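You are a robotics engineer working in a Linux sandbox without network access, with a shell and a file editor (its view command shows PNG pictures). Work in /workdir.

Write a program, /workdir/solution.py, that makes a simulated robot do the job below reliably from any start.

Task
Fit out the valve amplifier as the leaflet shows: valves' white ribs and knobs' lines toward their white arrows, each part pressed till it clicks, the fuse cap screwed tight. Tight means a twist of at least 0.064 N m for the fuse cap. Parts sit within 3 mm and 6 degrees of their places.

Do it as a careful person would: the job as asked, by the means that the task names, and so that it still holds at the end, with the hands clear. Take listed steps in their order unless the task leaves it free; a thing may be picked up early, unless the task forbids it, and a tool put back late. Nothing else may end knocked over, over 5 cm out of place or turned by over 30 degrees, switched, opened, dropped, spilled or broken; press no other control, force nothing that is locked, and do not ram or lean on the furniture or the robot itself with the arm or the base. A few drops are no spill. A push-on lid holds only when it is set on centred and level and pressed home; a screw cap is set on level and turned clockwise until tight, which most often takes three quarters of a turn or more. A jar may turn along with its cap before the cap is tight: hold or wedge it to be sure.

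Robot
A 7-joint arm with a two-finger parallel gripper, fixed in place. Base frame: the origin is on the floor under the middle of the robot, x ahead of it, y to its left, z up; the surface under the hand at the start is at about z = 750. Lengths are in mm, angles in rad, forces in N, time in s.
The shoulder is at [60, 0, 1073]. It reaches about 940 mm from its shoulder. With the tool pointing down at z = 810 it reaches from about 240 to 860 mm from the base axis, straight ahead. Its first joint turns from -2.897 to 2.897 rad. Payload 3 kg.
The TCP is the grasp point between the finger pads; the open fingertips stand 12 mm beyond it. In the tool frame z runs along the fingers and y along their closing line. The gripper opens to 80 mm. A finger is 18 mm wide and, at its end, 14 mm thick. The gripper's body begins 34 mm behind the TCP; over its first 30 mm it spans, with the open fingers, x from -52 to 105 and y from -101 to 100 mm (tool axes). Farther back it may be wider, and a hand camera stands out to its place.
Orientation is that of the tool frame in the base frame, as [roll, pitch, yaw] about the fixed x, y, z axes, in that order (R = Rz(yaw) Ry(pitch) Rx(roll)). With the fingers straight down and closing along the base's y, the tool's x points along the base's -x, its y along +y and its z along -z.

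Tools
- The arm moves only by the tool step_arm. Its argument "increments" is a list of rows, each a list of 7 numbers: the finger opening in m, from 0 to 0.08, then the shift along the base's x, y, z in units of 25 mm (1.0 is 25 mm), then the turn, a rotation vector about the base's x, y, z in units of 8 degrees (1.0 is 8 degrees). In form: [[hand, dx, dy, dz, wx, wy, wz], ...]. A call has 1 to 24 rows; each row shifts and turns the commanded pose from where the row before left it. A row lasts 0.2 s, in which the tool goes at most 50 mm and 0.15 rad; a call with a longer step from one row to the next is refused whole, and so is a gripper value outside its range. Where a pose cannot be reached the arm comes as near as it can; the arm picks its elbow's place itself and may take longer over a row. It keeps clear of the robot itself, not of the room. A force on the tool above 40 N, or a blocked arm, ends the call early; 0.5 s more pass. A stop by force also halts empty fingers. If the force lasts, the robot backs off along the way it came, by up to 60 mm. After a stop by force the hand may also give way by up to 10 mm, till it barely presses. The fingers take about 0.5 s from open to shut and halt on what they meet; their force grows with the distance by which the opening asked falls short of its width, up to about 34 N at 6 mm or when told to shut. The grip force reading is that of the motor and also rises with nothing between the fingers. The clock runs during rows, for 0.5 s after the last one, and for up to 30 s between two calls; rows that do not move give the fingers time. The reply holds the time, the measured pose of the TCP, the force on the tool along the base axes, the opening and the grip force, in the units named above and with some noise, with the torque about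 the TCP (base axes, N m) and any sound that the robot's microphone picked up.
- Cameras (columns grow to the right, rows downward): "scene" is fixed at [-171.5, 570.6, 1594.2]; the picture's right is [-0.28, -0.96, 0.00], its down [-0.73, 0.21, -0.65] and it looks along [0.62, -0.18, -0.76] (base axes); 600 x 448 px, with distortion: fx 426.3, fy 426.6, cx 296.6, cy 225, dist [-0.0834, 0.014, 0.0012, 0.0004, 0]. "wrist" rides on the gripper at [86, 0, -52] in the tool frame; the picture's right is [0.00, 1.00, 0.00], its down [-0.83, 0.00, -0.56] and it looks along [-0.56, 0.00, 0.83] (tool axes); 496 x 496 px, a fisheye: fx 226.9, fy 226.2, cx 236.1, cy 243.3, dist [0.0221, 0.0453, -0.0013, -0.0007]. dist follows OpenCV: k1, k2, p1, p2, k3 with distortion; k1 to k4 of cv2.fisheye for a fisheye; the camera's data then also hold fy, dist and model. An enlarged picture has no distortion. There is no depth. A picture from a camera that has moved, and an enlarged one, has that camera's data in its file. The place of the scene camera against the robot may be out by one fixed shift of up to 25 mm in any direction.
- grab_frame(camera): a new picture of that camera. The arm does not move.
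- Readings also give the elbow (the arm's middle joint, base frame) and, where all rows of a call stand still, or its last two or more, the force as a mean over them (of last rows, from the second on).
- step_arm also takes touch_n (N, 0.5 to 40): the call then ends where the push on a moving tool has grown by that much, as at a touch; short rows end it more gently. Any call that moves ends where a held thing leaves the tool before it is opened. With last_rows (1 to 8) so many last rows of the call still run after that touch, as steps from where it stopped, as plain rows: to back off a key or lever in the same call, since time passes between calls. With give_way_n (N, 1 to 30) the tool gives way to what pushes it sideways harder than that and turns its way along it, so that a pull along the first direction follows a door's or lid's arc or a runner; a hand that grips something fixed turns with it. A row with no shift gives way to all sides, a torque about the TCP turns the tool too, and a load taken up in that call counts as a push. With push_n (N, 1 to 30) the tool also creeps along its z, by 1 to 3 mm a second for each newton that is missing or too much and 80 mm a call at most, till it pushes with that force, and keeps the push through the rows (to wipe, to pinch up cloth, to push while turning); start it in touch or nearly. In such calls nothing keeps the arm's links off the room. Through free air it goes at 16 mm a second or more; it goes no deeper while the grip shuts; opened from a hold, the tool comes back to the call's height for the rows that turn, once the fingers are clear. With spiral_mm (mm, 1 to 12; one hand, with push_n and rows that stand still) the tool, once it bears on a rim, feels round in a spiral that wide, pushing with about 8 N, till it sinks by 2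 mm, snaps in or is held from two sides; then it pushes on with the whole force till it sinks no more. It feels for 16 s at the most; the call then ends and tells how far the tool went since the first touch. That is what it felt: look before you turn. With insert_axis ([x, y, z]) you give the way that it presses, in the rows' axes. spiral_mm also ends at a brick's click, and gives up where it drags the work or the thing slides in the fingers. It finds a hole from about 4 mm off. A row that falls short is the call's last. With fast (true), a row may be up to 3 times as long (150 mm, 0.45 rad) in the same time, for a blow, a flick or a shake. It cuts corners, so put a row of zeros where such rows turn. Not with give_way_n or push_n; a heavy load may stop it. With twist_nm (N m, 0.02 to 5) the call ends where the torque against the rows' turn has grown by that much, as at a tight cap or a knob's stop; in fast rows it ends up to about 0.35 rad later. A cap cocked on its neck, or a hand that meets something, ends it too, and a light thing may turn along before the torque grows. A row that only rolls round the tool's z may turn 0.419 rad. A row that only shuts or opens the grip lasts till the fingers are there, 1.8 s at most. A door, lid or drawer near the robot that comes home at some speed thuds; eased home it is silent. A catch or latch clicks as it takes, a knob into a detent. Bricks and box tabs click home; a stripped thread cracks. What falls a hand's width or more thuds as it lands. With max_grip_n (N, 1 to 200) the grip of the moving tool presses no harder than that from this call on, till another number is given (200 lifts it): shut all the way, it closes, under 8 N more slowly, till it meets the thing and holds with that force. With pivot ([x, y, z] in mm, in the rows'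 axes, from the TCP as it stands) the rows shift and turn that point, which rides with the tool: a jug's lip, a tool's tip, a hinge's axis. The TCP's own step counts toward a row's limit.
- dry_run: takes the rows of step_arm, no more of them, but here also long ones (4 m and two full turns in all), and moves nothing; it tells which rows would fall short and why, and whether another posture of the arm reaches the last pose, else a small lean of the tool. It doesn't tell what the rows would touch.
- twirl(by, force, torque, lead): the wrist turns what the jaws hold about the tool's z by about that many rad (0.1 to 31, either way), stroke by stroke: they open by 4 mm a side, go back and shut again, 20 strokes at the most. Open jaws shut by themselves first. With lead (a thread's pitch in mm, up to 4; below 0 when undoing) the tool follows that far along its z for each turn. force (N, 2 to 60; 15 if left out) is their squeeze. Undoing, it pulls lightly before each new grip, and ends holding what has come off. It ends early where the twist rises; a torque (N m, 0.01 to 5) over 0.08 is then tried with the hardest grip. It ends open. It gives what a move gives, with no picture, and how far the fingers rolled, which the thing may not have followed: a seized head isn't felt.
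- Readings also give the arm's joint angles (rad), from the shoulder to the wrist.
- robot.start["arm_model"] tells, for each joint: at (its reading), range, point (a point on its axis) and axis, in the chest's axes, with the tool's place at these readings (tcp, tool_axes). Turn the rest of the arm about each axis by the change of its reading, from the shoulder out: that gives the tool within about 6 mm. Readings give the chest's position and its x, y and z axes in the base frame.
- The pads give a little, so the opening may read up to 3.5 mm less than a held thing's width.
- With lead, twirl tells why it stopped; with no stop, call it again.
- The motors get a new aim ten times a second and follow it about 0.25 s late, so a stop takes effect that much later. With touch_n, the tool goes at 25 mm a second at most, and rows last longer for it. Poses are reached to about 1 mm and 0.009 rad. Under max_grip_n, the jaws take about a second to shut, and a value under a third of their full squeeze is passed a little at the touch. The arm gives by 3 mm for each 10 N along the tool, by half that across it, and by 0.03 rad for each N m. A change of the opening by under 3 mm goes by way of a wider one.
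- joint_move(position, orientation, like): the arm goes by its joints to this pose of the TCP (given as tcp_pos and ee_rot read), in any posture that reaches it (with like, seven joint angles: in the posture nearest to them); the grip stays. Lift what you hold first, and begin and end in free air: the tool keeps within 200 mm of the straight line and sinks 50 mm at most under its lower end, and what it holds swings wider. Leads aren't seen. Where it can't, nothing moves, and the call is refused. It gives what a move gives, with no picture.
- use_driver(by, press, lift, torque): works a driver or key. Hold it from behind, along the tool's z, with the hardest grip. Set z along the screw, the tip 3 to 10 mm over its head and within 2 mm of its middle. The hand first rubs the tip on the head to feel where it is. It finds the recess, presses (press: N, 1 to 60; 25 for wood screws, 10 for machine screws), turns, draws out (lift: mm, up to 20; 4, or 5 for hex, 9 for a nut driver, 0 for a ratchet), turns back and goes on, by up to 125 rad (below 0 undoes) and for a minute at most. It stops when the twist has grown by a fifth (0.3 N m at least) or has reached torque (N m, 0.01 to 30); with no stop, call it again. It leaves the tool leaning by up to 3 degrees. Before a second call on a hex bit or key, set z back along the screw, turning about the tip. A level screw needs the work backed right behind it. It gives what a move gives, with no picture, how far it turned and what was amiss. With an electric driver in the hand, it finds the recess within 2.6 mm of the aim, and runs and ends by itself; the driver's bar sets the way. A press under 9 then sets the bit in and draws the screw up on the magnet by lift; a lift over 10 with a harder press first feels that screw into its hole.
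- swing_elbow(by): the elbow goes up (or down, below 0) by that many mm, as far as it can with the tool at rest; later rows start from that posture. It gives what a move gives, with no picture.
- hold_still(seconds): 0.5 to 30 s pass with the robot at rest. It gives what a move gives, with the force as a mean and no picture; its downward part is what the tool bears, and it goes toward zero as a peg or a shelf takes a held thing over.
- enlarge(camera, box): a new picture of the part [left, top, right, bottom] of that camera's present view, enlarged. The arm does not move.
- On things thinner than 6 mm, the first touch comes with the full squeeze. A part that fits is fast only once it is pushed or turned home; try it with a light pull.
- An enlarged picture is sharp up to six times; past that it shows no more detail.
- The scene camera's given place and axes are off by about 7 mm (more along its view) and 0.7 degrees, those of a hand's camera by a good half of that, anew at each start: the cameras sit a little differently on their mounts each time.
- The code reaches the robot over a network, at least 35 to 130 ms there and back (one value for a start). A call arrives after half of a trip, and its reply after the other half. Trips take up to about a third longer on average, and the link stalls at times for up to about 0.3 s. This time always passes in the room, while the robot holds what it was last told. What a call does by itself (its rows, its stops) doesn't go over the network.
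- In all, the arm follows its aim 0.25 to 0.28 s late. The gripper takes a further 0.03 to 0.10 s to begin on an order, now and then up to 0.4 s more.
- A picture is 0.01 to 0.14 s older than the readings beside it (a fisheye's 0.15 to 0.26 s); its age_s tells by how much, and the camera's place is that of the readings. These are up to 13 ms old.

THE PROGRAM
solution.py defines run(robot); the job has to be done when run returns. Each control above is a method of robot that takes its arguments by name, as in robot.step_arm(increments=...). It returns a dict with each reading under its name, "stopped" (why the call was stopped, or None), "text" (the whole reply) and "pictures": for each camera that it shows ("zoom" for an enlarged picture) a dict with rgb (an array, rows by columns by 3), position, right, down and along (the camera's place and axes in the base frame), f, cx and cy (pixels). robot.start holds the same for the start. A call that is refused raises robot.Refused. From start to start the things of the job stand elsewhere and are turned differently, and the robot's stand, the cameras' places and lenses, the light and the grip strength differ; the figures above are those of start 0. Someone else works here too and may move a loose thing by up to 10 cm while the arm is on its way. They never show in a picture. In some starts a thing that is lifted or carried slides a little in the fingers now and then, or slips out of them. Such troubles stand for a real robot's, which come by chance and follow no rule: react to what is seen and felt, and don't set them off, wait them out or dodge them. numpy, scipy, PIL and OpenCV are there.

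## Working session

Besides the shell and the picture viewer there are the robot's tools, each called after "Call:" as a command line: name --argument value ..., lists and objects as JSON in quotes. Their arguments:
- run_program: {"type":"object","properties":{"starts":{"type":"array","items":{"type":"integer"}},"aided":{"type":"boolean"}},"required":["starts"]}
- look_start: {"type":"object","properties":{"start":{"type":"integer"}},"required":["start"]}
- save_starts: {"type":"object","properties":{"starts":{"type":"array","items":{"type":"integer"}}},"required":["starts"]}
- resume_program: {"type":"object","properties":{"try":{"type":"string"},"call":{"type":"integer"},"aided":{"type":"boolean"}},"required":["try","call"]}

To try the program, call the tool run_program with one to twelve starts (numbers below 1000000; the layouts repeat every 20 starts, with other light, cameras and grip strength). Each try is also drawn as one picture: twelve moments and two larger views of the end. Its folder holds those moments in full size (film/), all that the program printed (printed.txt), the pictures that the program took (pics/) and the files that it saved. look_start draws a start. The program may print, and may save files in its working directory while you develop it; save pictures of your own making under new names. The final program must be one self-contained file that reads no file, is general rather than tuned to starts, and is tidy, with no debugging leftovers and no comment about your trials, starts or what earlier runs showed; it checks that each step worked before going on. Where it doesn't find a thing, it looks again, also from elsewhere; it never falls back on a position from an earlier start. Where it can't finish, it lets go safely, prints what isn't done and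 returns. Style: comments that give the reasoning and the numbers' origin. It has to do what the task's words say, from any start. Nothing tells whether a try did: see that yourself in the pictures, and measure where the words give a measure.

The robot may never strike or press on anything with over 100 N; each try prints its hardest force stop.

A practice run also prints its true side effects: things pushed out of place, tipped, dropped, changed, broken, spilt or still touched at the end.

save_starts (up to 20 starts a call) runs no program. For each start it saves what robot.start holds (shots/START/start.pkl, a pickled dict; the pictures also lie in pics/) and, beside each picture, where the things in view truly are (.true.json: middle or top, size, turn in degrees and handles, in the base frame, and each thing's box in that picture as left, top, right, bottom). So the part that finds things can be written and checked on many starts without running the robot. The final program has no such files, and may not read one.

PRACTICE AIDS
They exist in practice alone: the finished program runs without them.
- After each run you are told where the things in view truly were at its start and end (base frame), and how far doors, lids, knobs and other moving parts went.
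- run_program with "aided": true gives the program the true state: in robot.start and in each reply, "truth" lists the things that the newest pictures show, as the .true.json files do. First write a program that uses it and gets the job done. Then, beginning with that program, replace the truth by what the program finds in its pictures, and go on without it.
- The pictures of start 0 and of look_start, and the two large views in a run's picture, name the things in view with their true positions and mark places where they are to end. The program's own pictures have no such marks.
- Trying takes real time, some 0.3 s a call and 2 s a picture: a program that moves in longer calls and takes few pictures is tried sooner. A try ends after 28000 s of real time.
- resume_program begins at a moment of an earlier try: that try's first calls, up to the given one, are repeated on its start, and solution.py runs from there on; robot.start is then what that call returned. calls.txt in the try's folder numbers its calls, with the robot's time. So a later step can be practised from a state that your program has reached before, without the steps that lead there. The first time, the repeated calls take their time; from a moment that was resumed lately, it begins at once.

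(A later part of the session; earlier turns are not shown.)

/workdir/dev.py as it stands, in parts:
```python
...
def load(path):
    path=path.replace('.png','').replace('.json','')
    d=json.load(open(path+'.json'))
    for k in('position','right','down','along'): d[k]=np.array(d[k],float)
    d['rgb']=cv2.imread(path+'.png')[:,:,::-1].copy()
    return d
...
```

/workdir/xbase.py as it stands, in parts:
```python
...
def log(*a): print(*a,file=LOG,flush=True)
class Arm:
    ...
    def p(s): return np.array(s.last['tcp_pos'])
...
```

View /tmp/m.png

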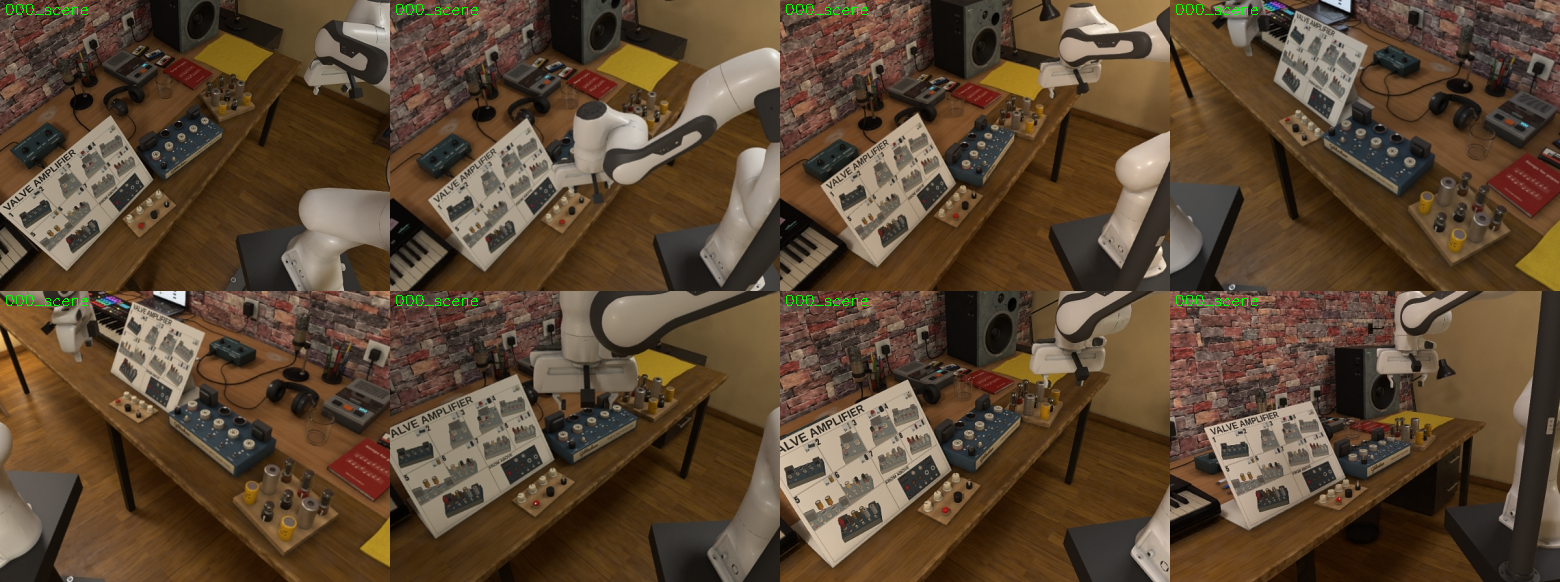

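View /tmp/m2.png

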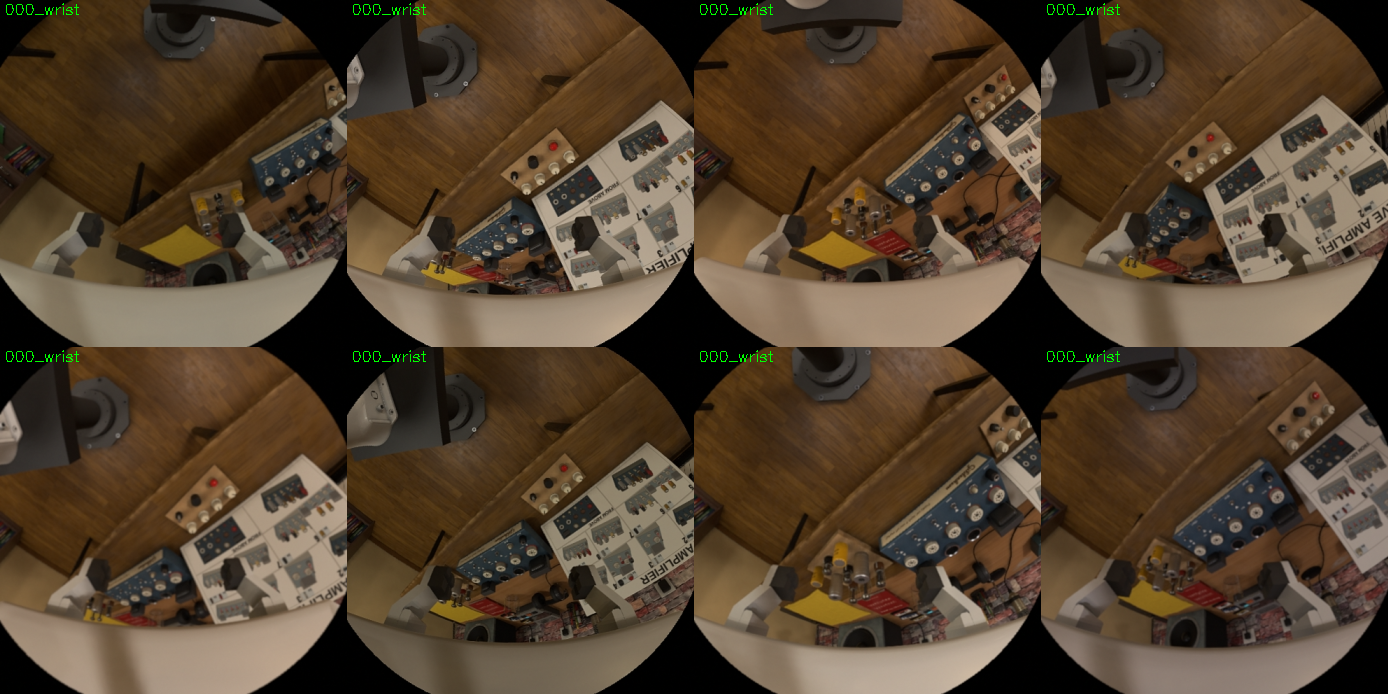

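```bash
mkdir -p /workdir/src && cd /workdir/src && cat > a_head.py <<'EOF'
"""Fits out the valve amplifier in the leaflet's order.

Lengths are in mm, angles in degrees and forces in N unless a name says otherwise.
"""
from dataclasses import dataclass, field
from itertools import product

import cv2
import numpy as np
from scipy import ndimage
from scipy.optimize import least_squares
from scipy.spatial.transform import Rotation

UP = np.array([0.0, 0.0, 1.0])


class Trouble(Exception):
    """A step did not work; the message says what was seen or felt."""


# ---------------------------------------------------------------- geometry

def unit(vector):
    return vector / np.maximum(np.linalg.norm(vector, axis=-1, keepdims=True), 1e-9)


def wrap(angle):
    return (angle + 180.0) % 360.0 - 180.0


def toward(angle):
    """Level unit vector(s) at that angle from the x axis."""
    a = np.radians(angle)
    return np.stack([np.cos(a), np.sin(a), np.zeros_like(a)], -1)


def bearing(vector):
    return np.degrees(np.arctan2(vector[1], vector[0]))


def spin(angle):
    """Rotation matrix about the upright."""
    return np.column_stack([toward(angle), toward(angle + 90.0), UP])


def grid(xs, ys, z=0.0):
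    """Points of a level grid, rows along y and columns along x."""
    x, y = np.meshgrid(xs, ys)
    return np.stack([x, y, np.full(x.shape, float(z))], -1)


@dataclass
class Frame:
    """The place of a thing that stands on the table: origin and turn about the upright."""
    origin: np.ndarray
    yaw: float

    def world(self, local):
        return np.asarray(local, float) @ spin(self.yaw).T + self.origin

    def local(self, points):
        return (np.asarray(points, float) - self.origin) @ spin(self.yaw)


# A tool pose is [x, y, z, heading, tilt, roll]. With tilt and roll zero the fingers point
# down and the hand camera looks along the heading. Tilt leans the hand about its closing
# line, top toward the camera's side; roll leans it the other way.
FINGERS_DOWN = np.diag([-1.0, 1.0, -1.0])
# The last joint leaves headings from about 119 degrees right of the arm's own direction to
# 200 left of it; some 15 are kept spare because the arm picks its elbow's place itself.
HEADING_RANGE = (-105.0, 185.0)


def pose_at(point, heading, tilt=0.0, roll=0.0):
    """A pose whose heading is counted on the turn that the last joint really makes."""
    middle = bearing(point) + np.mean(HEADING_RANGE)
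    return np.array([*point, middle + wrap(heading - middle), tilt, roll], float)


def axes(pose):
    """The tool's axes as columns."""
    angles = np.asarray(pose)[..., 3:] * [1, -1, 1]
    return Rotation.from_euler("ZYX", angles, degrees=True).as_matrix() @ FINGERS_DOWN


def pose_from(point, tool_axes):
    heading, pitch, roll = Rotation.from_matrix(tool_axes @ FINGERS_DOWN).as_euler("ZYX", degrees=True)
    return pose_at(point, heading, -pitch, roll)


def shifted(pose, by):
    return pose + np.r_[by, 0.0, 0.0, 0.0]


def between(start, end, step, turn):
    """Poses after start up to end, at most step mm and turn degrees apart."""
    change = end - start
    count = max(np.linalg.norm(change[:3]) / step,
                (abs(change[3]) + np.hypot(change[4], change[5])) / turn)
    shares = np.linspace(0, 1, int(np.ceil(count - 1e-9)) + 1)[1:]
    return [start + share * change for share in shares]


# From the arm model: the wrist's middle lies 207 behind the TCP and 88 toward the shoulder,
# and at most 719 from the shoulder. 705 keeps the elbow from locking straight.
SHOULDER = np.array([60.0, 0.0, 1073.0])


def in_reach(pose):
    along = axes(pose)[:, 2]
    flange = pose[:3] - 207 * along - SHOULDER
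    wrist = flange - 88 * unit(flange - (flange @ along) * along)
    turned = pose[3] - bearing(pose)
    return 250 < np.linalg.norm(wrist) < 705 and HEADING_RANGE[0] <= turned <= HEADING_RANGE[1]
EOF
cat > b_view.py <<'EOF'


# ---------------------------------------------------------------- the hand's shape

def hand_boxes(opening):
    """Boxes that enclose the hand, as (low corner, high corner) in tool axes.

    The spans are the robot's data; the split into boxes was measured in scene pictures.
    """
    boxes = [((-21, -102, -115), (21, 102, -34)),    # body
             ((-52, -18, -88), (-21, 18, -42)),      # plug on its back
             ((21, -17, -100), (108, 17, -46)),      # camera and bracket
             ((-50, -50, -300), (50, 50, -108))]     # wrist
    half = opening / 2
    for inner, outer, back, front in ((0, 15, -6, 12), (0, 21, -16, -6), (3, 27, -34, -16)):
        boxes.append(((-10, half + inner, back), (10, half + outer, front)))
        boxes.append(((-10, -half - outer, back), (10, -half - inner, front)))
    return np.array(boxes, float)


def corners(box):
    return np.array(list(product(*np.transpose(box))))


# ---------------------------------------------------------------- pictures

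def measured_pose(reading):
    turn = Rotation.from_euler("xyz", reading["ee_rot"]).as_matrix()
    return pose_from(np.array(reading["tcp_pos"], float), turn)


class View:
    """A picture and the geometry to project points of the room into it."""

    def __init__(self, picture, reading=None, mount=np.zeros(6)):
        self.picture = picture
        self.rgb = np.asarray(picture["rgb"], np.float32)
        self.pose = None if reading is None else measured_pose(reading)
        self.opening = None if reading is None else reading["opening"]
        self.remount(mount)

    def remount(self, mount):
        """Apply how the camera really sits: a shift and a rotation vector in its own axes."""
        given = np.array([self.picture[k] for k in ("right", "down", "along")], float)
        self.centre = np.asarray(self.picture["position"], float) + mount[:3] @ given
        self.axes = Rotation.from_rotvec(mount[3:]).as_matrix() @ given

    def project(self, points):
        picture = self.picture
        x, y, z = np.moveaxis((np.asarray(points, float) - self.centre) @ self.axes.T, -1, 0)
        if picture.get("model") == "fisheye":
            radius = np.maximum(np.hypot(x, y), 1e-9)
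            theta = np.arctan2(radius, z)
            bent = theta * np.polyval([*picture["dist"][::-1], 1.0], np.minimum(theta, 1.4) ** 2)
            x, y = x * bent / radius, y * bent / radius
        else:
            x, y = x / np.maximum(z, 1e-3), y / np.maximum(z, 1e-3)
            if picture.get("dist") is not None:
                k1, k2, p1, p2, k3 = picture["dist"]
                r2 = np.minimum(x * x + y * y, 1.5)
                gain = np.polyval([k3, k2, k1, 1.0], r2)
                x, y = (x * gain + 2 * p1 * x * y + p2 * (r2 + 2 * x * x),
                        y * gain + 2 * p2 * x * y + p1 * (r2 + 2 * y * y))
        return np.stack([picture["cx"] + picture["f"] * x,
                         picture["cy"] + (picture.get("fy") or picture["f"]) * y], -1)

    def sample(self, points, image=None):
        """What the picture (or a map of its size) holds at these points."""
        image = self.rgb if image is None else image
        pixels = np.clip(self.project(points), -5, 2000).astype(np.float32)
        flat = pixels.reshape(-1, 2)
        # remap takes at most 32767 columns, so the points go in as rows of 1024.
        rows = np.pad(flat, ((0, -len(flat) % 1024), (0, 0))).reshape(-1, 1024, 2)
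        values = cv2.remap(image, rows, None, cv2.INTER_LINEAR, borderMode=cv2.BORDER_REPLICATE)
        return values.reshape(-1, *image.shape[2:])[:len(flat)].reshape(pixels.shape[:-1] + image.shape[2:])

    def shows(self, points):
        """Which points lie in the picture and not behind the hand."""
        points = np.asarray(points, float)
        pixels = self.project(points)
        height, width = self.rgb.shape[:2]
        seen = ((pixels > 2) & (pixels < [width - 3, height - 3])).all(-1)
        if self.picture.get("model") == "fisheye":   # its picture ends in a circle
            seen &= np.linalg.norm(pixels - [self.picture["cx"], self.picture["cy"]], axis=-1) < 0.53 * width
        if self.pose is not None:
            tool = axes(self.pose)
            eye = (self.centre - self.pose[:3]) @ tool
            rays = (points - self.centre) @ tool + 1e-9
            for low, high in np.delete(hand_boxes(self.opening), [1, 2, 3], 0):
                near, far = (low - eye) / rays, (high - eye) / rays
                enter, leave = np.minimum(near, far).max(-1), np.maximum(near, far).min(-1)
                seen &= (enter > leave) | (enter > 1) | (leave < 0)
        return seen


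def blueness(rgb):
    return np.log((rgb[..., 2] + 8) / (rgb[..., 0] + 8))


def lightness(rgb):
    return np.log(rgb.mean(-1) + 8)
EOF
cat > c_arm.py <<'EOF'


# ---------------------------------------------------------------- the arm

class Dropped(Trouble):
    """The held part has left the fingers."""


class Arm:
    """Moves the tool by absolute poses and takes pictures with the hand camera."""

    # The arm gives 0.3 mm/N along the tool by its data; with the pads it measures about 0.5.
    GIVE = 0.5

    def __init__(self, robot):
        self.robot = robot
        self.reading = robot.start
        self.aim = self.pose            # the commanded pose, which rows are counted from
        self.jaws = min(robot.start["opening"], 80.0)
        self.mount = np.zeros(6)        # how the hand camera really sits, see View.remount
        self.sounds = ""

    @property
    def pose(self):
        return measured_pose(self.reading)

    @property
    def force(self):
        return np.array(self.reading.get("mean force", self.reading["contact_force"]), float)

    @property
    def opening(self):
        return self.reading["opening"]

    def note(self, reading):
        self.reading = reading
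        self.sounds += " ".join(line for line in reading["text"].splitlines() if "heard" in line)

    def follow(self, poses, rest=0, **guards):
        """One row for each pose, then rest rows at rest. Returns why it stopped, or None."""
        poses = list(poses)
        poses += [poses[-1] if poses else self.aim] * rest
        for first in range(0, len(poses), 24):
            rows, last = [], self.aim
            for pose in poses[first:first + 24]:
                turn = Rotation.from_matrix(axes(pose) @ axes(last).T).as_rotvec(degrees=True)
                rows.append([self.jaws / 1000, *((pose - last)[:3] / 25).tolist(), *(turn / 8).tolist()])
                last = pose
            self.note(self.robot.step_arm(increments=rows, **guards))
            why = self.reading["stopped"] or ("out of reach" if "out of reach" in self.reading["text"] else None)
            if why:
                self.aim = self.pose    # a stop sets the commanded pose to where the tool got
                return why
            self.aim = last.copy()
        return None

    def move(self, *goals, step=45.0, turn=8.4, rest=0, **guards):
        """Straight from goal to goal; the last row of each leg is halved to round it off less."""
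        poses, last = [], self.aim
        for goal in goals:
            leg = between(last, goal, step, turn)
            if len(leg) > 1 and step > 20:
                leg.insert(-1, (leg[-2] + 2 * leg[-1]) / 3)
            poses, last = poses + leg, goal
        return self.follow(poses, rest, **guards)

    def trim(self, goal, point=np.zeros(3), within=0.6):
        """Bring a point (tool axes) over its place in the goal pose; joint friction leaves 1-2 mm."""
        for _ in range(3):
            error = self.pose[:3] + axes(self.pose) @ point - goal[:3] - axes(goal) @ point
            if np.linalg.norm(error[:2]) < within:
                break
            self.aim = shifted(goal, 0.7 * error)   # a full correction tends to overshoot
            self.move(goal, rest=1)

    def grip(self, opening, force=None):
        self.jaws = float(np.clip(opening, 0, 80))
        self.follow([], rest=2, **({"max_grip_n": force} if force else {}))

    def picture(self, camera="wrist"):
        self.note(self.robot.grab_frame(camera=camera))
        picture = self.reading["pictures"][camera]
        return View(picture, self.reading, self.mount) if camera == "wrist" else View(picture)

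    def zoom(self, points):
        """An enlarged picture from the hand camera that takes in these points."""
        start = self.robot.start
        lens = View(start["pictures"]["wrist"], start, self.mount)
        # Carry the points back to the start pose, for which the camera's data are at hand.
        in_tool = (np.reshape(points, (-1, 3)) - self.pose[:3]) @ axes(self.pose)
        pixels = lens.project(in_tool @ axes(lens.pose).T + lens.pose[:3])
        size = lens.rgb.shape[0] - 1
        half = np.clip(np.ptp(pixels, axis=0).max() / 2, size / 12, size * 0.3)   # sharp up to 6 times
        middle = np.clip((pixels.min(0) + pixels.max(0)) / 2, half, size - half)
        box = [int(v) for v in np.r_[middle - half, middle + half]]
        self.note(self.robot.enlarge(camera="wrist", box=box))
        return View(self.reading["pictures"]["zoom"], self.reading, self.mount)


CAMERA = np.array([86.0, 0.0, -52.0])   # the hand camera in tool axes


def looking_at(point, distance, heading, tilt=0.0, slant=34.0):
    """The pose whose camera sees the point from that distance, slant degrees off the tool's z.

    34 degrees is the middle of the picture.
    """
    pose = pose_at(point, heading, tilt)
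    ray = np.array([-np.sin(np.radians(slant)), 0.0, np.cos(np.radians(slant))])
    return pose_at(point - axes(pose) @ (CAMERA + distance * ray), heading, tilt)
EOF
cat > d_chassis.py <<'EOF'


# ---------------------------------------------------------------- the chassis

# Its frame lies on the table under its middle, u to the right and v to the back as seen from
# the front. The measures come from calibrated close pictures and from touching.
TABLE_Z = 750.0          # as given; the calibration measures it
DECK = 53.5
SOCKET_TOP = 69.5
SOCKETS = np.array([[u, -4.0, SOCKET_TOP] for u in (-128, -64, 0, 64, 128)])
PIN_HOLES = 8.73 * toward(22.5 + 45.0 * np.arange(8))     # eight dark dots in each white socket
HOLDER, PILOT = (-136.0, -61.0), (-88.0, -61.0)
SHAFTS = [(u, -61.0) for u in (-34.0, 20.0, 74.0, 128.0)]
CUPS = [(-34.0, 54.0), (34.0, 54.0)]
TRANSFORMERS = [((-154, 34), (-80, 80)), ((89, 34), (150, 80))]


def turned_match(image, seen, draw, yaws, scale):
    """Correlate a drawing, turned to each yaw, with a top view. Returns score, pixel, yaw.

    draw(points) gives the drawing's value and weight at points of its own frame.
    """
    reach = np.arange(-204.0, 204.1, scale)
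    seen = seen.astype(np.float32)
    image = np.where(seen > 0, image - np.median(image[seen > 0]), 0).astype(np.float32)
    best = (-1.0, None, None)
    for yaw in yaws:
        value, weight = (a.astype(np.float32) for a in draw(grid(reach, reach) @ spin(yaw)))

        def total(picture, kernel):
            return cv2.filter2D(picture, -1, kernel, borderType=cv2.BORDER_CONSTANT)

        count = np.maximum(total(seen, weight), 1.0)
        mean_i, mean_t = total(image, weight) / count, total(seen, weight * value) / count
        spread_i = np.maximum(total(image ** 2, weight) / count - mean_i ** 2, 0) + 0.01
        spread_t = np.maximum(total(seen, weight * value ** 2) / count - mean_t ** 2, 0) + 0.01
        score = (total(image, weight * value) / count - mean_i * mean_t) / np.sqrt(spread_i * spread_t)
        score *= np.sqrt(count / weight.sum())     # a half-hidden match counts for less
        pixel = np.unravel_index(score.argmax(), score.shape)
        if score[pixel] > best[0]:
            best = (float(score[pixel]), pixel, yaw)
    return best


def draw_deck(points):
    u, v = np.abs(points[..., 0]), np.abs(points[..., 1])
    return (u < 160) & (v < 85), (u < 180) & (v < 105)


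def draw_fittings(points):
    def near(places, radius):
        return np.any([np.linalg.norm(points[..., :2] - p[:2], axis=-1) < radius for p in places], 0)
    value = near(SOCKETS, 16) - 0.4 * near(np.array(CUPS), 19)
    return value, near(SOCKETS, 27) | near(np.array(CUPS), 30) | near(-np.array(CUPS), 30)


def spot_chassis(view):
    """Score and rough frame of the one large blue rectangle within the arm's reach."""
    points = grid(np.arange(-400.0, 1000, 6), np.arange(-1000.0, 1000, 6), TABLE_Z + DECK)
    seen = view.shows(points) & (np.linalg.norm(points - view.centre, axis=-1) < 1500)
    if seen.sum() < 1000:
        return 0.0, None
    blue = view.sample(points, cv2.GaussianBlur(blueness(view.rgb), (0, 0), 1.0))
    score, pixel, yaw = turned_match(blue, seen, draw_deck, range(0, 180, 10), 6.0)
    origin = points[pixel] - DECK * UP
    return score, Frame(origin, yaw if toward(yaw + 90) @ origin > 0 else yaw - 180)


def find_sockets(view, rough):
    """Score and frame from the row of white sockets; the dark cups tell back from front."""
    span = np.arange(-260.0, 260, 2)
    points = rough.world(grid(span, span, SOCKET_TOP))
    light = view.sample(points, cv2.GaussianBlur(lightness(view.rgb), (0, 0), 0.8))
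    yaws = np.r_[np.arange(-20, 21, 2), np.arange(160, 201, 2)]
    score, pixel, yaw = turned_match(light, view.shows(points), draw_fittings, yaws, 2.0)
    return score, Frame(points[pixel] - SOCKET_TOP * UP, wrap(rough.yaw + yaw))


def pin_holes(view, chassis, sockets, search):
    """(point in the chassis frame, pixel) of the pin holes seen in these sockets."""
    scale, found = 0.25, []
    span = np.arange(-13.0, 13.01, scale)
    patch = grid(span, span)
    radius = np.linalg.norm(patch, axis=-1)
    dots = np.min(np.linalg.norm(patch[:, :, None] - PIN_HOLES, axis=-1), -1) < 1.6
    drawing = ndimage.gaussian_filter(np.where(radius < 4, 0.4, 1.0 - dots), 0.4 / scale).astype(np.float32)
    span = np.arange(-13.0 - search, 13.01 + search, scale)
    for socket in sockets:
        local = socket + grid(span, span)
        points = chassis.world(local)
        if not view.shows(chassis.world(socket)):
            continue
        grey = view.sample(points).mean(-1)
        match = cv2.matchTemplate(grey, drawing, cv2.TM_CCOEFF_NORMED, mask=(radius < 13).astype(np.float32))
        _, score, _, (column, row) = cv2.minMaxLoc(np.nan_to_num(match, posinf=0, neginf=0))
        if score < 0.6:
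            continue
        middle = local[row + len(drawing) // 2, column + len(drawing) // 2]
        for hole in PIN_HOLES:
            place = middle + hole
            for _ in range(3):   # the middle of the darkness within 2.9 mm, the gap to the next hole
                inside = np.linalg.norm(local - place, axis=-1) < 2.9
                white, black = np.percentile(grey[inside], 85), grey[inside].min()
                weight = np.maximum(0.75 * white + 0.25 * black - grey[inside], 0) + 1e-6
                place = weight @ local[inside] / weight.sum()
            if black < 0.75 * white and view.shows(chassis.world(place)):
                found.append((socket + hole, view.project(chassis.world(place))))
    return found


def fit_chassis(sightings, chassis, mount, calibrate):
    """Fit the chassis frame (with calibrate also its height and the camera's mount) to pin holes.

    sightings holds (view, pin holes). Returns frame, mount and the typical miss in mm.
    """
    sightings = [(view, *map(np.array, zip(*holes))) for view, holes in sightings if holes]
    start = np.r_[chassis.origin[:2], chassis.yaw, chassis.origin[2], mount]
    free = 10 if calibrate else 3

    def unpack(values):
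        full = np.r_[values, start[free:]]
        return Frame(full[[0, 1, 3]], full[2]), full[4:]

    def misses(values):
        frame, trial = unpack(values)
        out = []
        for view, local, pixels in sightings:
            view.remount(trial)
            points = frame.world(local)
            mm_per_pixel = (points - view.centre) @ view.axes[2] / view.picture["f"]
            out.append((view.project(points) - pixels) * mm_per_pixel[:, None])
        return np.concatenate(out).ravel()

    values = least_squares(misses, start[:free], loss="soft_l1", f_scale=0.15, x_scale="jac").x
    return *unpack(values), float(np.median(np.abs(misses(values))))
EOF
cat > /workdir/lib.py <<'EOF'
import glob, pickle, json, sys, time
exec(''.join(open(f).read() for f in sorted(glob.glob('/workdir/src/[a-y]_*.py'))))
np.set_printoptions(precision=2,suppress=True,linewidth=200)
def start_truth(s):
    T={}
    for c in('scene','wrist'):
        for t in json.load(open(f'/workdir/shots/{s}/pics/000_{c}.true.json'))['things']:
            T[(t['name'],tuple(t['centre']))]=t
    return list(T.values())
EOF
cd /workdir && cat > t1.py <<'EOF'
from lib import *
for s in range(20):
    d=pickle.load(open(f'shots/{s}/start.pkl','rb'))
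    ch=[t for t in start_truth(s) if 'chassis' in t['name']][0]
    out=[]
    for v in (View(d['pictures']['wrist'],d),View(d['pictures']['scene'])):
        t=time.time(); sc,f=spot_chassis(v); out.append(f"{sc:.2f} {f.origin[:2]-ch['centre'][:2]} {wrap(f.yaw-ch['yaw']):.0f} ({time.time()-t:.1f}s)")
    print(s,*out,sep='   ')
EOF
python3 t1.py
```

```text
0   0.66 [-11. -11.] 5 (0.5s)   0.61 [ 31. -35.] 5 (0.4s)
1   0.63 [ 8. -6.] -4 (0.4s)   0.56 [-664. -252.] 46 (0.4s)
2   0.63 [ -2. -16.] 6 (0.4s)   0.64 [ 4. -4.] 6 (0.4s)
3   0.58 [-510. -161.] -43 (0.4s)   0.62 [-462. -359.] -43 (0.4s)
4   0.64 [  1. -10.] 5 (0.5s)   0.63 [-509. -286.] -45 (0.4s)
5   0.70 [-6. -8.] 0 (0.4s)   0.57 [-102.   -2.] -100 (0.4s)
6   0.62 [-31.  17.] 3 (0.5s)   0.57 [-523. -247.] -47 (0.4s)
7   0.57 [-13.  -3.] 2 (0.5s)   0.53 [-547. -321.] -48 (0.4s)
8   0.62 [  3. -10.] 4 (0.5s)   0.62 [ -9. -10.] 4 (0.4s)
9   0.65 [-6. -6.] 1 (0.5s)   0.64 [-516. -276.] -39 (0.4s)
10   0.61 [ -8. -16.] -5 (0.4s)   0.57 [-548. -328.] -45 (0.4s)
11   0.60 [-507. -288.] -41 (0.4s)   0.66 [9. 6.] -1 (0.4s)
12   0.69 [-3. -7.] 0 (0.4s)   0.60 [-45.  17.] 0 (0.4s)
13   0.63 [1. 0.] -4 (0.4s)   0.56 [  7. -24.] 6 (0.4s)
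14   0.61 [-39.  21.] 6 (0.4s)   0.56 [-603. -207.] 46 (0.4s)
15   0.57 [-37.  15.] -1 (0.4s)   0.62 [23.  3.] -1 (0.4s)
16   0.65 [-8. -2.] 1 (0.5s)   0.65 [-518. -290.] -49 (0.4s)
17   0.61 [ 3. -4.] -2 (0.5s)   0.61 [ 3. 14.] -2 (0.4s)
18   0.72 [-8. -4.] -1 (0.5s)   0.58 [-542. -316.] -41 (0.4s)
19   0.71 [-10.  -9.] -4 (0.5s)   0.55 [-370. -117.] -4 (0.5s)
```

```bash
cd /workdir && cat > t2.py <<'EOF'
from lib import *
for s in range(20):
    d=pickle.load(open(f'shots/{s}/start.pkl','rb'))
    ch=[t for t in start_truth(s) if 'chassis' in t['name']][0]
    F=Frame(np.array([*ch['centre'][:2],750]),ch['yaw'])
    out=[]
    for v in (View(d['pictures']['wrist'],d),View(d['pictures']['scene'])):
        P=F.world(grid(np.arange(-150,150,4),np.arange(-75,30,4),53.5)); c=v.sample(P)[v.shows(P)]
        l=v.rgb.mean(-1); w=v.rgb[l>np.percentile(l,97)].mean(0)
        out.append(f"{np.median(c,0)} b {np.median(blueness(c)):.2f} white {w} {blueness(w):.2f} d {np.median(blueness(c))-blueness(w):.2f}")
    print(s,*out,sep='   ')
EOF
python3 t2.py
```

```text
0   [27.   29.81 31.64] b 0.12 white [122.54 106.28  91.63] -0.27 d 0.39   [43.71 48.3  51.27] b 0.10 white [184.83 168.31 150.52] -0.20 d 0.29
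1   [41.61 51.41 59.53] b 0.28 white [147.16 139.47 120.91] -0.19 d 0.47   [50.78 60.87 69.13] b 0.18 white [188.89 185.21 176.17] -0.07 d 0.25
2   [40.25 47.03 51.06] b 0.12 white [154.97 145.35 126.16] -0.19 d 0.31   [42.48 50.28 54.69] b 0.19 white [180.61 170.34 156.17] -0.14 d 0.33
3   [52.88 53.91 55.59] b -0.00 white [182.79 161.   139.66] -0.26 d 0.25   [56.11 63.48 66.5 ] b 0.12 white [196.88 181.78 161.4 ] -0.19 d 0.31
4   [54.6  64.27 70.59] b 0.19 white [181.92 168.78 154.88] -0.15 d 0.34   [49.   53.67 56.19] b 0.12 white [194.16 176.55 161.89] -0.17 d 0.29
5   [45.39 54.99 60.55] b 0.25 white [152.1  141.07 123.92] -0.19 d 0.45   [131.47 120.48 110.19] b -0.12 white [221.25 212.82 206.35] -0.07 d -0.06
6   [30.68 35.15 36.79] b 0.13 white [158.89 149.6  133.53] -0.16 d 0.30   [40.69 46.37 49.12] b 0.14 white [192.5  181.46 167.06] -0.14 d 0.28
7   [51.94 58.52 61.75] b 0.09 white [182.36 166.43 145.82] -0.21 d 0.30   [167.1  154.04 139.34] b -0.17 white [193.94 184.91 173.83] -0.10 d -0.07
8   [41.5  49.92 55.62] b 0.19 white [150.58 143.14 129.99] -0.14 d 0.33   [51.22 59.04 63.31] b 0.18 white [200.33 184.33 167.22] -0.17 d 0.35
9   [40.22 47.31 48.36] b 0.14 white [149.16 138.29 116.57] -0.23 d 0.37   [44.81 52.55 55.31] b 0.15 white [159.26 148.21 129.23] -0.20 d 0.35
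10   [40.96 46.69 50.67] b 0.16 white [139.23 121.95 105.37] -0.26 d 0.42   [58.69 64.39 67.3 ] b 0.05 white [205.19 184.43 164.71] -0.21 d 0.26
11   [51.97 58.   64.13] b 0.14 white [193.7  175.68 157.18] -0.20 d 0.34   [53.   61.   67.57] b 0.19 white [201.03 186.8  173.71] -0.14 d 0.33
12   [49.2  53.43 55.29] b 0.09 white [178.67 154.55 129.76] -0.30 d 0.39   [52.33 57.97 58.8 ] b 0.08 white [207.92 189.16 169.82] -0.19 d 0.27
13   [45.24 53.92 60.29] b 0.23 white [174.14 161.95 146.44] -0.16 d 0.39   [53.91 59.72 63.62] b 0.14 white [215.16 191.53 174.05] -0.20 d 0.35
14   [43.12 48.   54.02] b 0.14 white [161.21 152.93 140.11] -0.13 d 0.27   [42.59 48.75 59.85] b 0.27 white [188.96 178.33 182.78] -0.03 d 0.30
15   [39.41 41.6  41.91] b -0.03 white [164.86 147.8  125.58] -0.26 d 0.23   [43.5  51.66 58.21] b 0.22 white [170.07 164.82 155.05] -0.09 d 0.31
16   [47.49 55.12 61.68] b 0.19 white [190.89 173.94 155.96] -0.19 d 0.39   [48.73 55.33 57.99] b 0.13 white [205.62 187.62 165.64] -0.21 d 0.34
17   [50.15 56.92 61.88] b 0.16 white [163.01 144.65 121.3 ] -0.28 d 0.44   [50.87 56.13 61.81] b 0.12 white [184.7  167.88 150.97] -0.19 d 0.31
18   [39.   45.63 50.94] b 0.20 white [143.41 132.54 119.58] -0.17 d 0.37   [47.89 56.48 63.  ] b 0.22 white [186.08 173.91 161.69] -0.13 d 0.35
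19   [41.36 47.93 55.78] b 0.26 white [151.52 137.07 126.81] -0.17 d 0.43   [54.53 57.24 60.02] b -0.01 white [193.07 174.76 157.42] -0.20 d 0.19
```

```bash
cd /workdir && python3 - <<'EOF'
import re
p='src/d_chassis.py'; s=open(p).read()
s=s.replace("""    blue = view.sample(points, cv2.GaussianBlur(blueness(view.rgb), (0, 0), 1.0))
""","""    # The deck is 0.3 to 0.45 bluer than the whitest things in view, grey metal about 0.1.
    light = lightness(view.rgb)
    blue = blueness(cv2.GaussianBlur(view.rgb, (0, 0), 1.0))
    blue -= np.median(blue[light > np.percentile(light, 97)])
    blue = view.sample(points, np.clip((blue - 0.15) / 0.2, 0, 1))
""")
open(p,'w').write(s)
EOF
python3 t1.py
```

```text
0   0.49 [-11. -11.] 5 (0.5s)   0.42 [ 55. -53.] 5 (0.5s)
1   0.52 [ 8. -6.] -4 (0.5s)   0.32 [-46.   0.] 6 (0.4s)
2   0.50 [ -2. -22.] -4 (0.5s)   0.48 [-2. -4.] 6 (0.4s)
3   0.41 [-36.  13.] 7 (0.5s)   0.47 [24.  7.] -3 (0.4s)
4   0.49 [ -5. -10.] 5 (0.5s)   0.44 [-11.  14.] 5 (0.4s)
5   0.54 [-12.  -2.] 0 (0.4s)   0.28 [ 60. 622.] -30 (0.4s)
6   0.42 [-31.  17.] 3 (0.4s)   0.39 [-13.  29.] 3 (0.4s)
7   0.44 [-25.   9.] 2 (0.5s)   0.17 [101. 507.] -8 (0.4s)
8   0.46 [  3. -10.] 4 (0.5s)   0.45 [-15.  -4.] 4 (0.4s)
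9   0.51 [-6.  0.] 1 (0.5s)   0.48 [-12.  24.] 1 (0.4s)
10   0.50 [ -8. -16.] -5 (0.5s)   0.32 [-14.   2.] 5 (0.4s)
11   0.47 [-9. 12.] -1 (0.5s)   0.50 [ 3. 18.] -1 (0.4s)
12   0.52 [-3. -7.] 0 (0.5s)   0.39 [-39.  17.] 0 (0.4s)
13   0.51 [ 1. -6.] -4 (0.5s)   0.44 [-17.   0.] 6 (0.4s)
14   0.46 [-33.  21.] 6 (0.5s)   0.37 [-3. 21.] 6 (0.4s)
15   0.38 [-37.   9.] -1 (0.5s)   0.48 [11. 15.] -1 (0.4s)
16   0.51 [-8. -2.] 1 (0.4s)   0.43 [ 64. -38.] 1 (0.4s)
17   0.52 [ 9. -4.] -2 (0.5s)   0.48 [ 3. 14.] -2 (0.4s)
18   0.51 [-8. -4.] -1 (0.5s)   0.44 [-20.   2.] 9 (0.5s)
19   0.51 [-10.  -9.] -4 (0.5s)   0.34 [-82.  33.] 6 (0.4s)
```

```bash
cd /workdir && df -h . | tail -1 && cat > src/z_dev.py <<'EOF'


# ================================================================ DEV ONLY
import pickle, time, sys
np.set_printoptions(precision=2, suppress=True, linewidth=220)
LOG = open('x.txt', 'w')
def log(*a): print(*a, file=LOG, flush=True)
class Spy:
    SKIP = ('t','tcp_pos','ee_rot','contact_force','mean force','wrist_torque','opening','gripper_force','joint angles','elbow','chest position','chest axes',"joints allow a turn about the tool's z of")
    def __init__(s, robot):
        s.robot = robot; s.start = robot.start; s.Refused = robot.Refused; s.calls = []; s.truth = robot.start.get('truth', []); s.t0 = time.time()
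        pickle.dump(robot.start, open('start.pkl', 'wb'))
    def __getattr__(s, name):
        def call(**kw):
            f = sys._getframe(1); chain = []
            while f and len(chain) < 6:
                if f.f_code.co_name not in ('follow', 'run', '<module>', '<listcomp>'): chain.append(f.f_code.co_name)
                if f.f_code.co_name == 'run': break
                f = f.f_back
            r = getattr(s.robot, name)(**kw)
            if 'truth' in r and r['pictures']: s.truth = r['truth']
            keep = {k: v for k, v in r.items() if k != 'pictures'}
            keep['pictures'] = {c: {k: v for k, v in p.items() if k != 'rgb'} for c, p in r.get('pictures', {}).items()}
            s.calls.append((name, kw, keep, chain, dict(getattr(s, 'tag', {}))))
            extra = [l[:90] for l in r['text'].split('\n') if l.split(':')[0] not in s.SKIP] if name in ('step_arm', 'hold_still') else ''
            if 'tcp_pos' in r:
                log(len(s.calls), f"{r['t']:.1f}", '<'.join(chain[:3]), len(kw.get('increments', [])) or name[:4], np.round(measured_pose(r), 1), 'F', np.round(r.get('mean force', r['contact_force']), 1), 'o', r['opening'], extra or '')
            return r
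        return call
    def save(s):
        pickle.dump(s.calls, open('calls.pkl', 'wb')); log('real', time.time() - s.t0)
EOF
cat > src/zz_survey.py <<'EOF'
def run(robot):
    spy = Spy(robot)
    try:
        arm = Arm(spy); st = robot.start
        sc, rough = max((spot_chassis(v) for v in (View(st['pictures']['wrist'], st), View(st['pictures']['scene']))), key=lambda x: x[0])
        H = rough.yaw + 90
        over = pose_at(rough.world([0, -60, 330]), H)
        up = arm.aim.copy(); up[2] = max(up[2], over[2]); o2 = over.copy(); o2[2] = up[2]
        arm.move(up, o2, over, rest=2)
        spy.tag = dict(what='overview'); v = arm.picture()
        sc2, ch = find_sockets(v, rough); log('sockets', sc, sc2, ch)
        H = ch.yaw + 90; S = []
        for dist, h, tilt, slant in ((280, 0, 0, 25), (220, 75, 0, 30), (210, 10, 15, 34), (230, -10, -15, 20), (220, -75, 0, 30)):
            arm.move(looking_at(ch.world(SOCKETS[2]), dist, H + h, tilt, slant), rest=2)
            spy.tag = dict(what='calib'); v = arm.zoom(ch.world(SOCKETS + [[-25, 0, 0], [0, 0, 0], [0, 0, 0], [0, 0, 0], [25, 0, 0]]))
            S.append((v, pin_holes(v, ch, SOCKETS, 12)))
            if len(S) == 1: ch, _, m = fit_chassis(S, ch, arm.mount, False)
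        ch, arm.mount, m = fit_chassis(S, ch, arm.mount, True); log('cal', [len(h) for _, h in S], ch, arm.mount[:3], np.degrees(arm.mount[3:]), m)
        for name, spot, d in (('tray', [320, -10, 40], 300), ('board', [-290, -110, 10], 330)):
            c = ch.world(spot); goal = looking_at(c, d, H, 0, 15)
            a = arm.aim.copy(); a[2] = max(a[2], goal[2]); b = goal.copy(); b[2] = a[2]
            arm.move(a, b, goal, rest=2)
            spy.tag = dict(what=name + '_wide'); arm.picture()
            spy.tag = dict(what=name); arm.zoom(c + grid([-150, 150], [-150, 150]).reshape(-1, 3) @ spin(ch.yaw).T)
        spy.tag = dict(what='leaflet'); arm.zoom(ch.world([[-400, 50, 130]]))
    finally:
        spy.save()
EOF
cat > build.sh <<'EOF'
#!/bin/bash
# build.sh [tail]: without a tail, the final program
cd /workdir; cat src/[a-y]_*.py > solution.py
if [ -n "$1" ]; then cat src/z_dev.py src/zz_$1.py >> solution.py; fi
python3 -m py_compile solution.py && wc -l solution.py
EOF
chmod +x build.sh; ./build.sh survey
```

```text
/dev/vda        252G  1.7G   80G   3% /
522 solution.py
```

Call:
run_program --starts '[20,21,22,23]' --aided true

```text
start 20: the program crashed; ended at 4 s after 1 calls; force stops 0; side effects: none; picture: runs/017_start20/film.png
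truly, at the start (base frame, mm): amplifier chassis middle [601.0, 415.0, 805.0], turned -45.0 degrees; fuse middle [313.0, 465.0, 772.0], turned -44.0 degrees; rectifier valve middle [793.0, 176.0, 807.0], turned -6.0 degrees; output valve middle [738.0, 209.0, 801.0], turned -51.0 degrees; output valve middle [847.0, 142.0, 801.0], turned 4.0 degrees; preamp valve middle [759.0, 121.0, 790.0], turned -61.0 degrees; preamp valve middle [726.0, 66.0, 790.0], turned -16.0 degrees; valve shield middle [705.0, 155.0, 809.0], turned -31.0 degrees; capacitor middle [671.0, 100.0, 798.0], turned -31.0 degrees; valve shield middle [814.0, 88.0, 809.0], turned -31.0 degrees; capacitor middle [781.0, 33.0, 798.0], turned -31.0 degrees; pointer knob middle [256.0, 588.0, 766.0], turned -14.0 degrees; pointer knob middle [288.0, 558.0, 766.0], turned -69.0 degrees; pointer knob middle [320.0, 527.0, 766.0], turned -34.0 degrees; pointer knob middle [352.0, 497.0, 766.0], turned -89.0 degrees; lamp jewel middle [230.0, 544.0, 766.0], turned -44.0 degrees
truly, at the end (base frame, mm): amplifier chassis middle [601.0, 415.0, 805.0], turned -45.0 degrees; fuse middle [313.0, 465.0, 772.0], turned -44.0 degrees; rectifier valve middle [793.0, 176.0, 807.0], turned -6.0 degrees; output valve middle [738.0, 209.0, 801.0], turned -51.0 degrees; output valve middle [847.0, 142.0, 801.0], turned 4.0 degrees; preamp valve middle [759.0, 121.0, 790.0], turned -61.0 degrees; preamp valve middle [726.0, 66.0, 790.0], turned -16.0 degrees; valve shield middle [705.0, 155.0, 809.0], turned -31.0 degrees; capacitor middle [671.0, 100.0, 798.0], turned -31.0 degrees; valve shield middle [814.0, 88.0, 809.0], turned -31.0 degrees; capacitor middle [781.0, 33.0, 798.0], turned -31.0 degrees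; pointer knob middle [256.0, 588.0, 766.0], turned -14.0 degrees; pointer knob middle [288.0, 558.0, 766.0], turned -69.0 degrees; pointer knob middle [320.0, 527.0, 766.0], turned -34.0 degrees; pointer knob middle [352.0, 497.0, 766.0], turned -89.0 degrees; lamp jewel middle [230.0, 544.0, 766.0], turned -44.0 degrees
Traceback (most recent call last):
  File "solution.py", line 504, in run
    arm.move(up, o2, over, rest=2)
    ~~~~~~~~^^^^^^^^^^^^^^^^^^^^^^
  File "solution.py", line 280, in move
    return self.follow(poses, rest, **guards)
           ~~~~~~~~~~~^^^^^^^^^^^^^^^^^^^^^^^
  File "solution.py", line 264, in follow
    self.note(self.robot.step_arm(increments=rows, **guards))
              ~~~~~~~~~~~~~~~~~~~^^^^^^^^^^^^^^^^^^^^^^^^^^^
  File "solution.py", line 488, in call
    s.calls.append((name, kw, keep, chain, dict(getattr(s, 'tag', {}))))
                                           ~~~~^^^^^^^^^^^^^^^^^^^^^^^
TypeError: 'function' object is not iterable

start 21: the program crashed; ended at 4 s after 1 calls; force stops 0; side effects: none; picture: runs/017_start21/film.png
truly, at the start (base frame, mm): amplifier chassis middle [612.0, 398.0, 805.0], turned -46.0 degrees; rectifier valve middle [814.0, 168.0, 807.0], turned -1.0 degrees; output valve middle [756.0, 196.0, 801.0], turned -46.0 degrees; output valve middle [871.0, 139.0, 801.0], turned 9.0 degrees; preamp valve middle [785.0, 110.0, 790.0], turned -56.0 degrees; preamp valve middle [757.0, 53.0, 790.0], turned -11.0 degrees; valve shield middle [728.0, 139.0, 809.0], turned -26.0 degrees; capacitor middle [700.0, 82.0, 798.0], turned -26.0 degrees; valve shield middle [843.0, 82.0, 809.0], turned -26.0 degrees; capacitor middle [814.0, 25.0, 798.0], turned -26.0 degrees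; pointer knob middle [282.0, 544.0, 766.0], turned -15.0 degrees; pointer knob middle [313.0, 513.0, 766.0], turned -70.0 degrees; pointer knob middle [344.0, 482.0, 766.0], turned -35.0 degrees; pointer knob middle [376.0, 451.0, 766.0], turned -90.0 degrees; lamp jewel middle [254.0, 500.0, 766.0], turned -45.0 degrees; fuse cap middle [295.0, 460.0, 767.0], turned -45.0 degrees
truly, at the end (base frame, mm): amplifier chassis middle [612.0, 398.0, 805.0], turned -46.0 degrees; fuse middle [336.0, 419.0, 772.0], turned -45.0 degrees; rectifier valve middle [814.0, 168.0, 807.0], turned -1.0 degrees; output valve middle [756.0, 196.0, 801.0], turned -46.0 degrees; output valve middle [871.0, 139.0, 801.0], turned 9.0 degrees; preamp valve middle [785.0, 110.0, 790.0], turned -56.0 degrees; preamp valve middle [757.0, 53.0, 790.0], turned -11.0 degrees; valve shield middle [728.0, 139.0, 809.0], turned -26.0 degrees; capacitor middle [700.0, 82.0, 798.0], turned -26.0 degrees; valve shield middle [843.0, 82.0, 809.0], turned -26.0 degrees; capacitor middle [814.0, 25.0, 798.0], turned -26.0 degrees; pointer knob middle [282.0, 544.0, 766.0], turned -15.0 degrees; pointer knob middle [313.0, 513.0, 766.0], turned -70.0 degrees; pointer knob middle [344.0, 482.0, 766.0], turned -35.0 degrees; pointer knob middle [376.0, 451.0, 766.0], turned -90.0 degrees; lamp jewel middle [254.0, 500.0, 766.0], turned -45.0 degrees
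Traceback (most recent call last):
  File "solution.py", line 504, in run
    arm.move(up, o2, over, rest=2)
    ~~~~~~~~^^^^^^^^^^^^^^^^^^^^^^
  File "solution.py", line 280, in move
    return self.follow(poses, rest, **guards)
           ~~~~~~~~~~~^^^^^^^^^^^^^^^^^^^^^^^
  File "solution.py", line 264, in follow
    self.note(self.robot.step_arm(increments=rows, **guards))
              ~~~~~~~~~~~~~~~~~~~^^^^^^^^^^^^^^^^^^^^^^^^^^^
  File "solution.py", line 488, in call
    s.calls.append((name, kw, keep, chain, dict(getattr(s, 'tag', {}))))
                                           ~~~~^^^^^^^^^^^^^^^^^^^^^^^
TypeError: 'function' object is not iterable

start 22: the program crashed; ended at 3 s after 1 calls; force stops 0; side effects: none; picture: runs/017_start22/film.png
truly, at the start (base frame, mm): amplifier chassis middle [562.0, 360.0, 805.0], turned -56.0 degrees; fuse middle [302.0, 444.0, 772.0], turned -53.0 degrees; rectifier valve middle [851.0, 136.0, 807.0], turned -47.0 degrees; output valve middle [830.0, 197.0, 801.0], turned -92.0 degrees; output valve middle [870.0, 75.0, 801.0], turned -37.0 degrees; preamp valve middle [789.0, 117.0, 790.0], turned -102.0 degrees; preamp valve middle [728.0, 97.0, 790.0], turned -57.0 degrees; valve shield middle [770.0, 177.0, 809.0], turned -72.0 degrees; capacitor middle [709.0, 158.0, 798.0], turned -72.0 degrees; valve shield middle [809.0, 56.0, 809.0], turned -72.0 degrees; capacitor middle [748.0, 36.0, 798.0], turned -72.0 degrees; pointer knob middle [267.0, 575.0, 766.0], turned -23.0 degrees; pointer knob middle [293.0, 540.0, 766.0], turned -78.0 degrees; pointer knob middle [320.0, 505.0, 766.0], turned -43.0 degrees; pointer knob middle [346.0, 469.0, 766.0], turned -98.0 degrees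; lamp jewel middle [234.0, 537.0, 766.0], turned -53.0 degrees
truly, at the end (base frame, mm): amplifier chassis middle [562.0, 360.0, 805.0], turned -56.0 degrees; fuse middle [302.0, 444.0, 772.0], turned -53.0 degrees; rectifier valve middle [851.0, 136.0, 807.0], turned -47.0 degrees; output valve middle [830.0, 197.0, 801.0], turned -92.0 degrees; output valve middle [870.0, 75.0, 801.0], turned -37.0 degrees; preamp valve middle [789.0, 117.0, 790.0], turned -102.0 degrees; preamp valve middle [728.0, 97.0, 790.0], turned -57.0 degrees; valve shield middle [770.0, 177.0, 809.0], turned -72.0 degrees; capacitor middle [709.0, 158.0, 798.0], turned -72.0 degrees; valve shield middle [809.0, 56.0, 809.0], turned -72.0 degrees; capacitor middle [748.0, 36.0, 798.0], turned -72.0 degrees; pointer knob middle [267.0, 575.0, 766.0], turned -23.0 degrees; pointer knob middle [293.0, 540.0, 766.0], turned -78.0 degrees; pointer knob middle [320.0, 505.0, 766.0], turned -43.0 degrees; pointer knob middle [346.0, 469.0, 766.0], turned -98.0 degrees; lamp jewel middle [234.0, 537.0, 766.0], turned -53.0 degrees
Traceback (most recent call last):
  File "solution.py", line 504, in run
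    arm.move(up, o2, over, rest=2)
    ~~~~~~~~^^^^^^^^^^^^^^^^^^^^^^
  File "solution.py", line 280, in move
    return self.follow(poses, rest, **guards)
           ~~~~~~~~~~~^^^^^^^^^^^^^^^^^^^^^^^
  File "solution.py", line 264, in follow
    self.note(self.robot.step_arm(increments=rows, **guards))
              ~~~~~~~~~~~~~~~~~~~^^^^^^^^^^^^^^^^^^^^^^^^^^^
  File "solution.py", line 488, in call
    s.calls.append((name, kw, keep, chain, dict(getattr(s, 'tag', {}))))
                                           ~~~~^^^^^^^^^^^^^^^^^^^^^^^
TypeError: 'function' object is not iterable

start 23: the program crashed; ended at 4 s after 1 calls; force stops 0; side effects: none; picture: runs/017_start23/film.png
truly, at the start (base frame, mm): amplifier chassis middle [578.0, 385.0, 805.0], turned -47.0 degrees; rectifier valve middle [800.0, 146.0, 807.0], turned -29.0 degrees; output valve middle [761.0, 197.0, 801.0], turned -74.0 degrees; output valve middle [837.0, 94.0, 801.0], turned -19.0 degrees; preamp valve middle [747.0, 108.0, 790.0], turned -84.0 degrees; preamp valve middle [696.0, 69.0, 790.0], turned -39.0 degrees; valve shield middle [710.0, 159.0, 809.0], turned -54.0 degrees; capacitor middle [658.0, 121.0, 798.0], turned -54.0 degrees; valve shield middle [786.0, 56.0, 809.0], turned -54.0 degrees; capacitor middle [734.0, 18.0, 798.0], turned -54.0 degrees; pointer knob middle [232.0, 597.0, 766.0], turned -9.0 degrees; pointer knob middle [267.0, 569.0, 766.0], turned -64.0 degrees; pointer knob middle [301.0, 542.0, 766.0], turned -29.0 degrees; pointer knob middle [335.0, 514.0, 766.0], turned -84.0 degrees; lamp jewel middle [210.0, 551.0, 766.0], turned -39.0 degrees; fuse cap middle [254.0, 515.0, 767.0], turned -39.0 degrees
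truly, at the end (base frame, mm): amplifier chassis middle [578.0, 385.0, 805.0], turned -47.0 degrees; fuse middle [299.0, 479.0, 772.0], turned -39.0 degrees; rectifier valve middle [800.0, 146.0, 807.0], turned -29.0 degrees; output valve middle [761.0, 197.0, 801.0], turned -74.0 degrees; output valve middle [837.0, 94.0, 801.0], turned -19.0 degrees; preamp valve middle [747.0, 108.0, 790.0], turned -84.0 degrees; preamp valve middle [696.0, 69.0, 790.0], turned -39.0 degrees; valve shield middle [710.0, 159.0, 809.0], turned -54.0 degrees; capacitor middle [658.0, 121.0, 798.0], turned -54.0 degrees; valve shield middle [786.0, 56.0, 809.0], turned -54.0 degrees; capacitor middle [734.0, 18.0, 798.0], turned -54.0 degrees; pointer knob middle [232.0, 597.0, 766.0], turned -9.0 degrees; pointer knob middle [267.0, 569.0, 766.0], turned -64.0 degrees; pointer knob middle [301.0, 542.0, 766.0], turned -29.0 degrees; pointer knob middle [335.0, 514.0, 766.0], turned -84.0 degrees; lamp jewel middle [210.0, 551.0, 766.0], turned -39.0 degrees
Traceback (most recent call last):
  File "solution.py", line 504, in run
    arm.move(up, o2, over, rest=2)
    ~~~~~~~~^^^^^^^^^^^^^^^^^^^^^^
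  File "solution.py", line 280, in move
    return self.follow(poses, rest, **guards)
           ~~~~~~~~~~~^^^^^^^^^^^^^^^^^^^^^^^
  File "solution.py", line 264, in follow
    self.note(self.robot.step_arm(increments=rows, **guards))
              ~~~~~~~~~~~~~~~~~~~^^^^^^^^^^^^^^^^^^^^^^^^^^^
  File "solution.py", line 488, in call
    s.calls.append((name, kw, keep, chain, dict(getattr(s, 'tag', {}))))
                                           ~~~~^^^^^^^^^^^^^^^^^^^^^^^
TypeError: 'function' object is not iterable
```

```bash
cd /workdir; ls runs | tail -4; cat runs/017_start20/x.txt | cut -c1-200; grep -h "^cal\|^real\|^sock" runs/017*/x.txt; ls runs/017_start20/pics
```

```text
017_start20
017_start21
017_start22
017_start23
real 3.696594715118408
real 3.696594715118408
real 4.37565279006958
real 3.9337334632873535
real 4.137617826461792
000_scene.json
000_scene.png
000_wrist.json
000_wrist.png
```

```bash
cd /workdir && sed -i "s/s.t0 = time.time()$/s.t0 = time.time(); s.tag = {}/; s/dict(getattr(s, 'tag', {}))/dict(s.tag)/" src/z_dev.py && ./build.sh survey; rm -rf runs/017*
```

```text
522 solution.py
```

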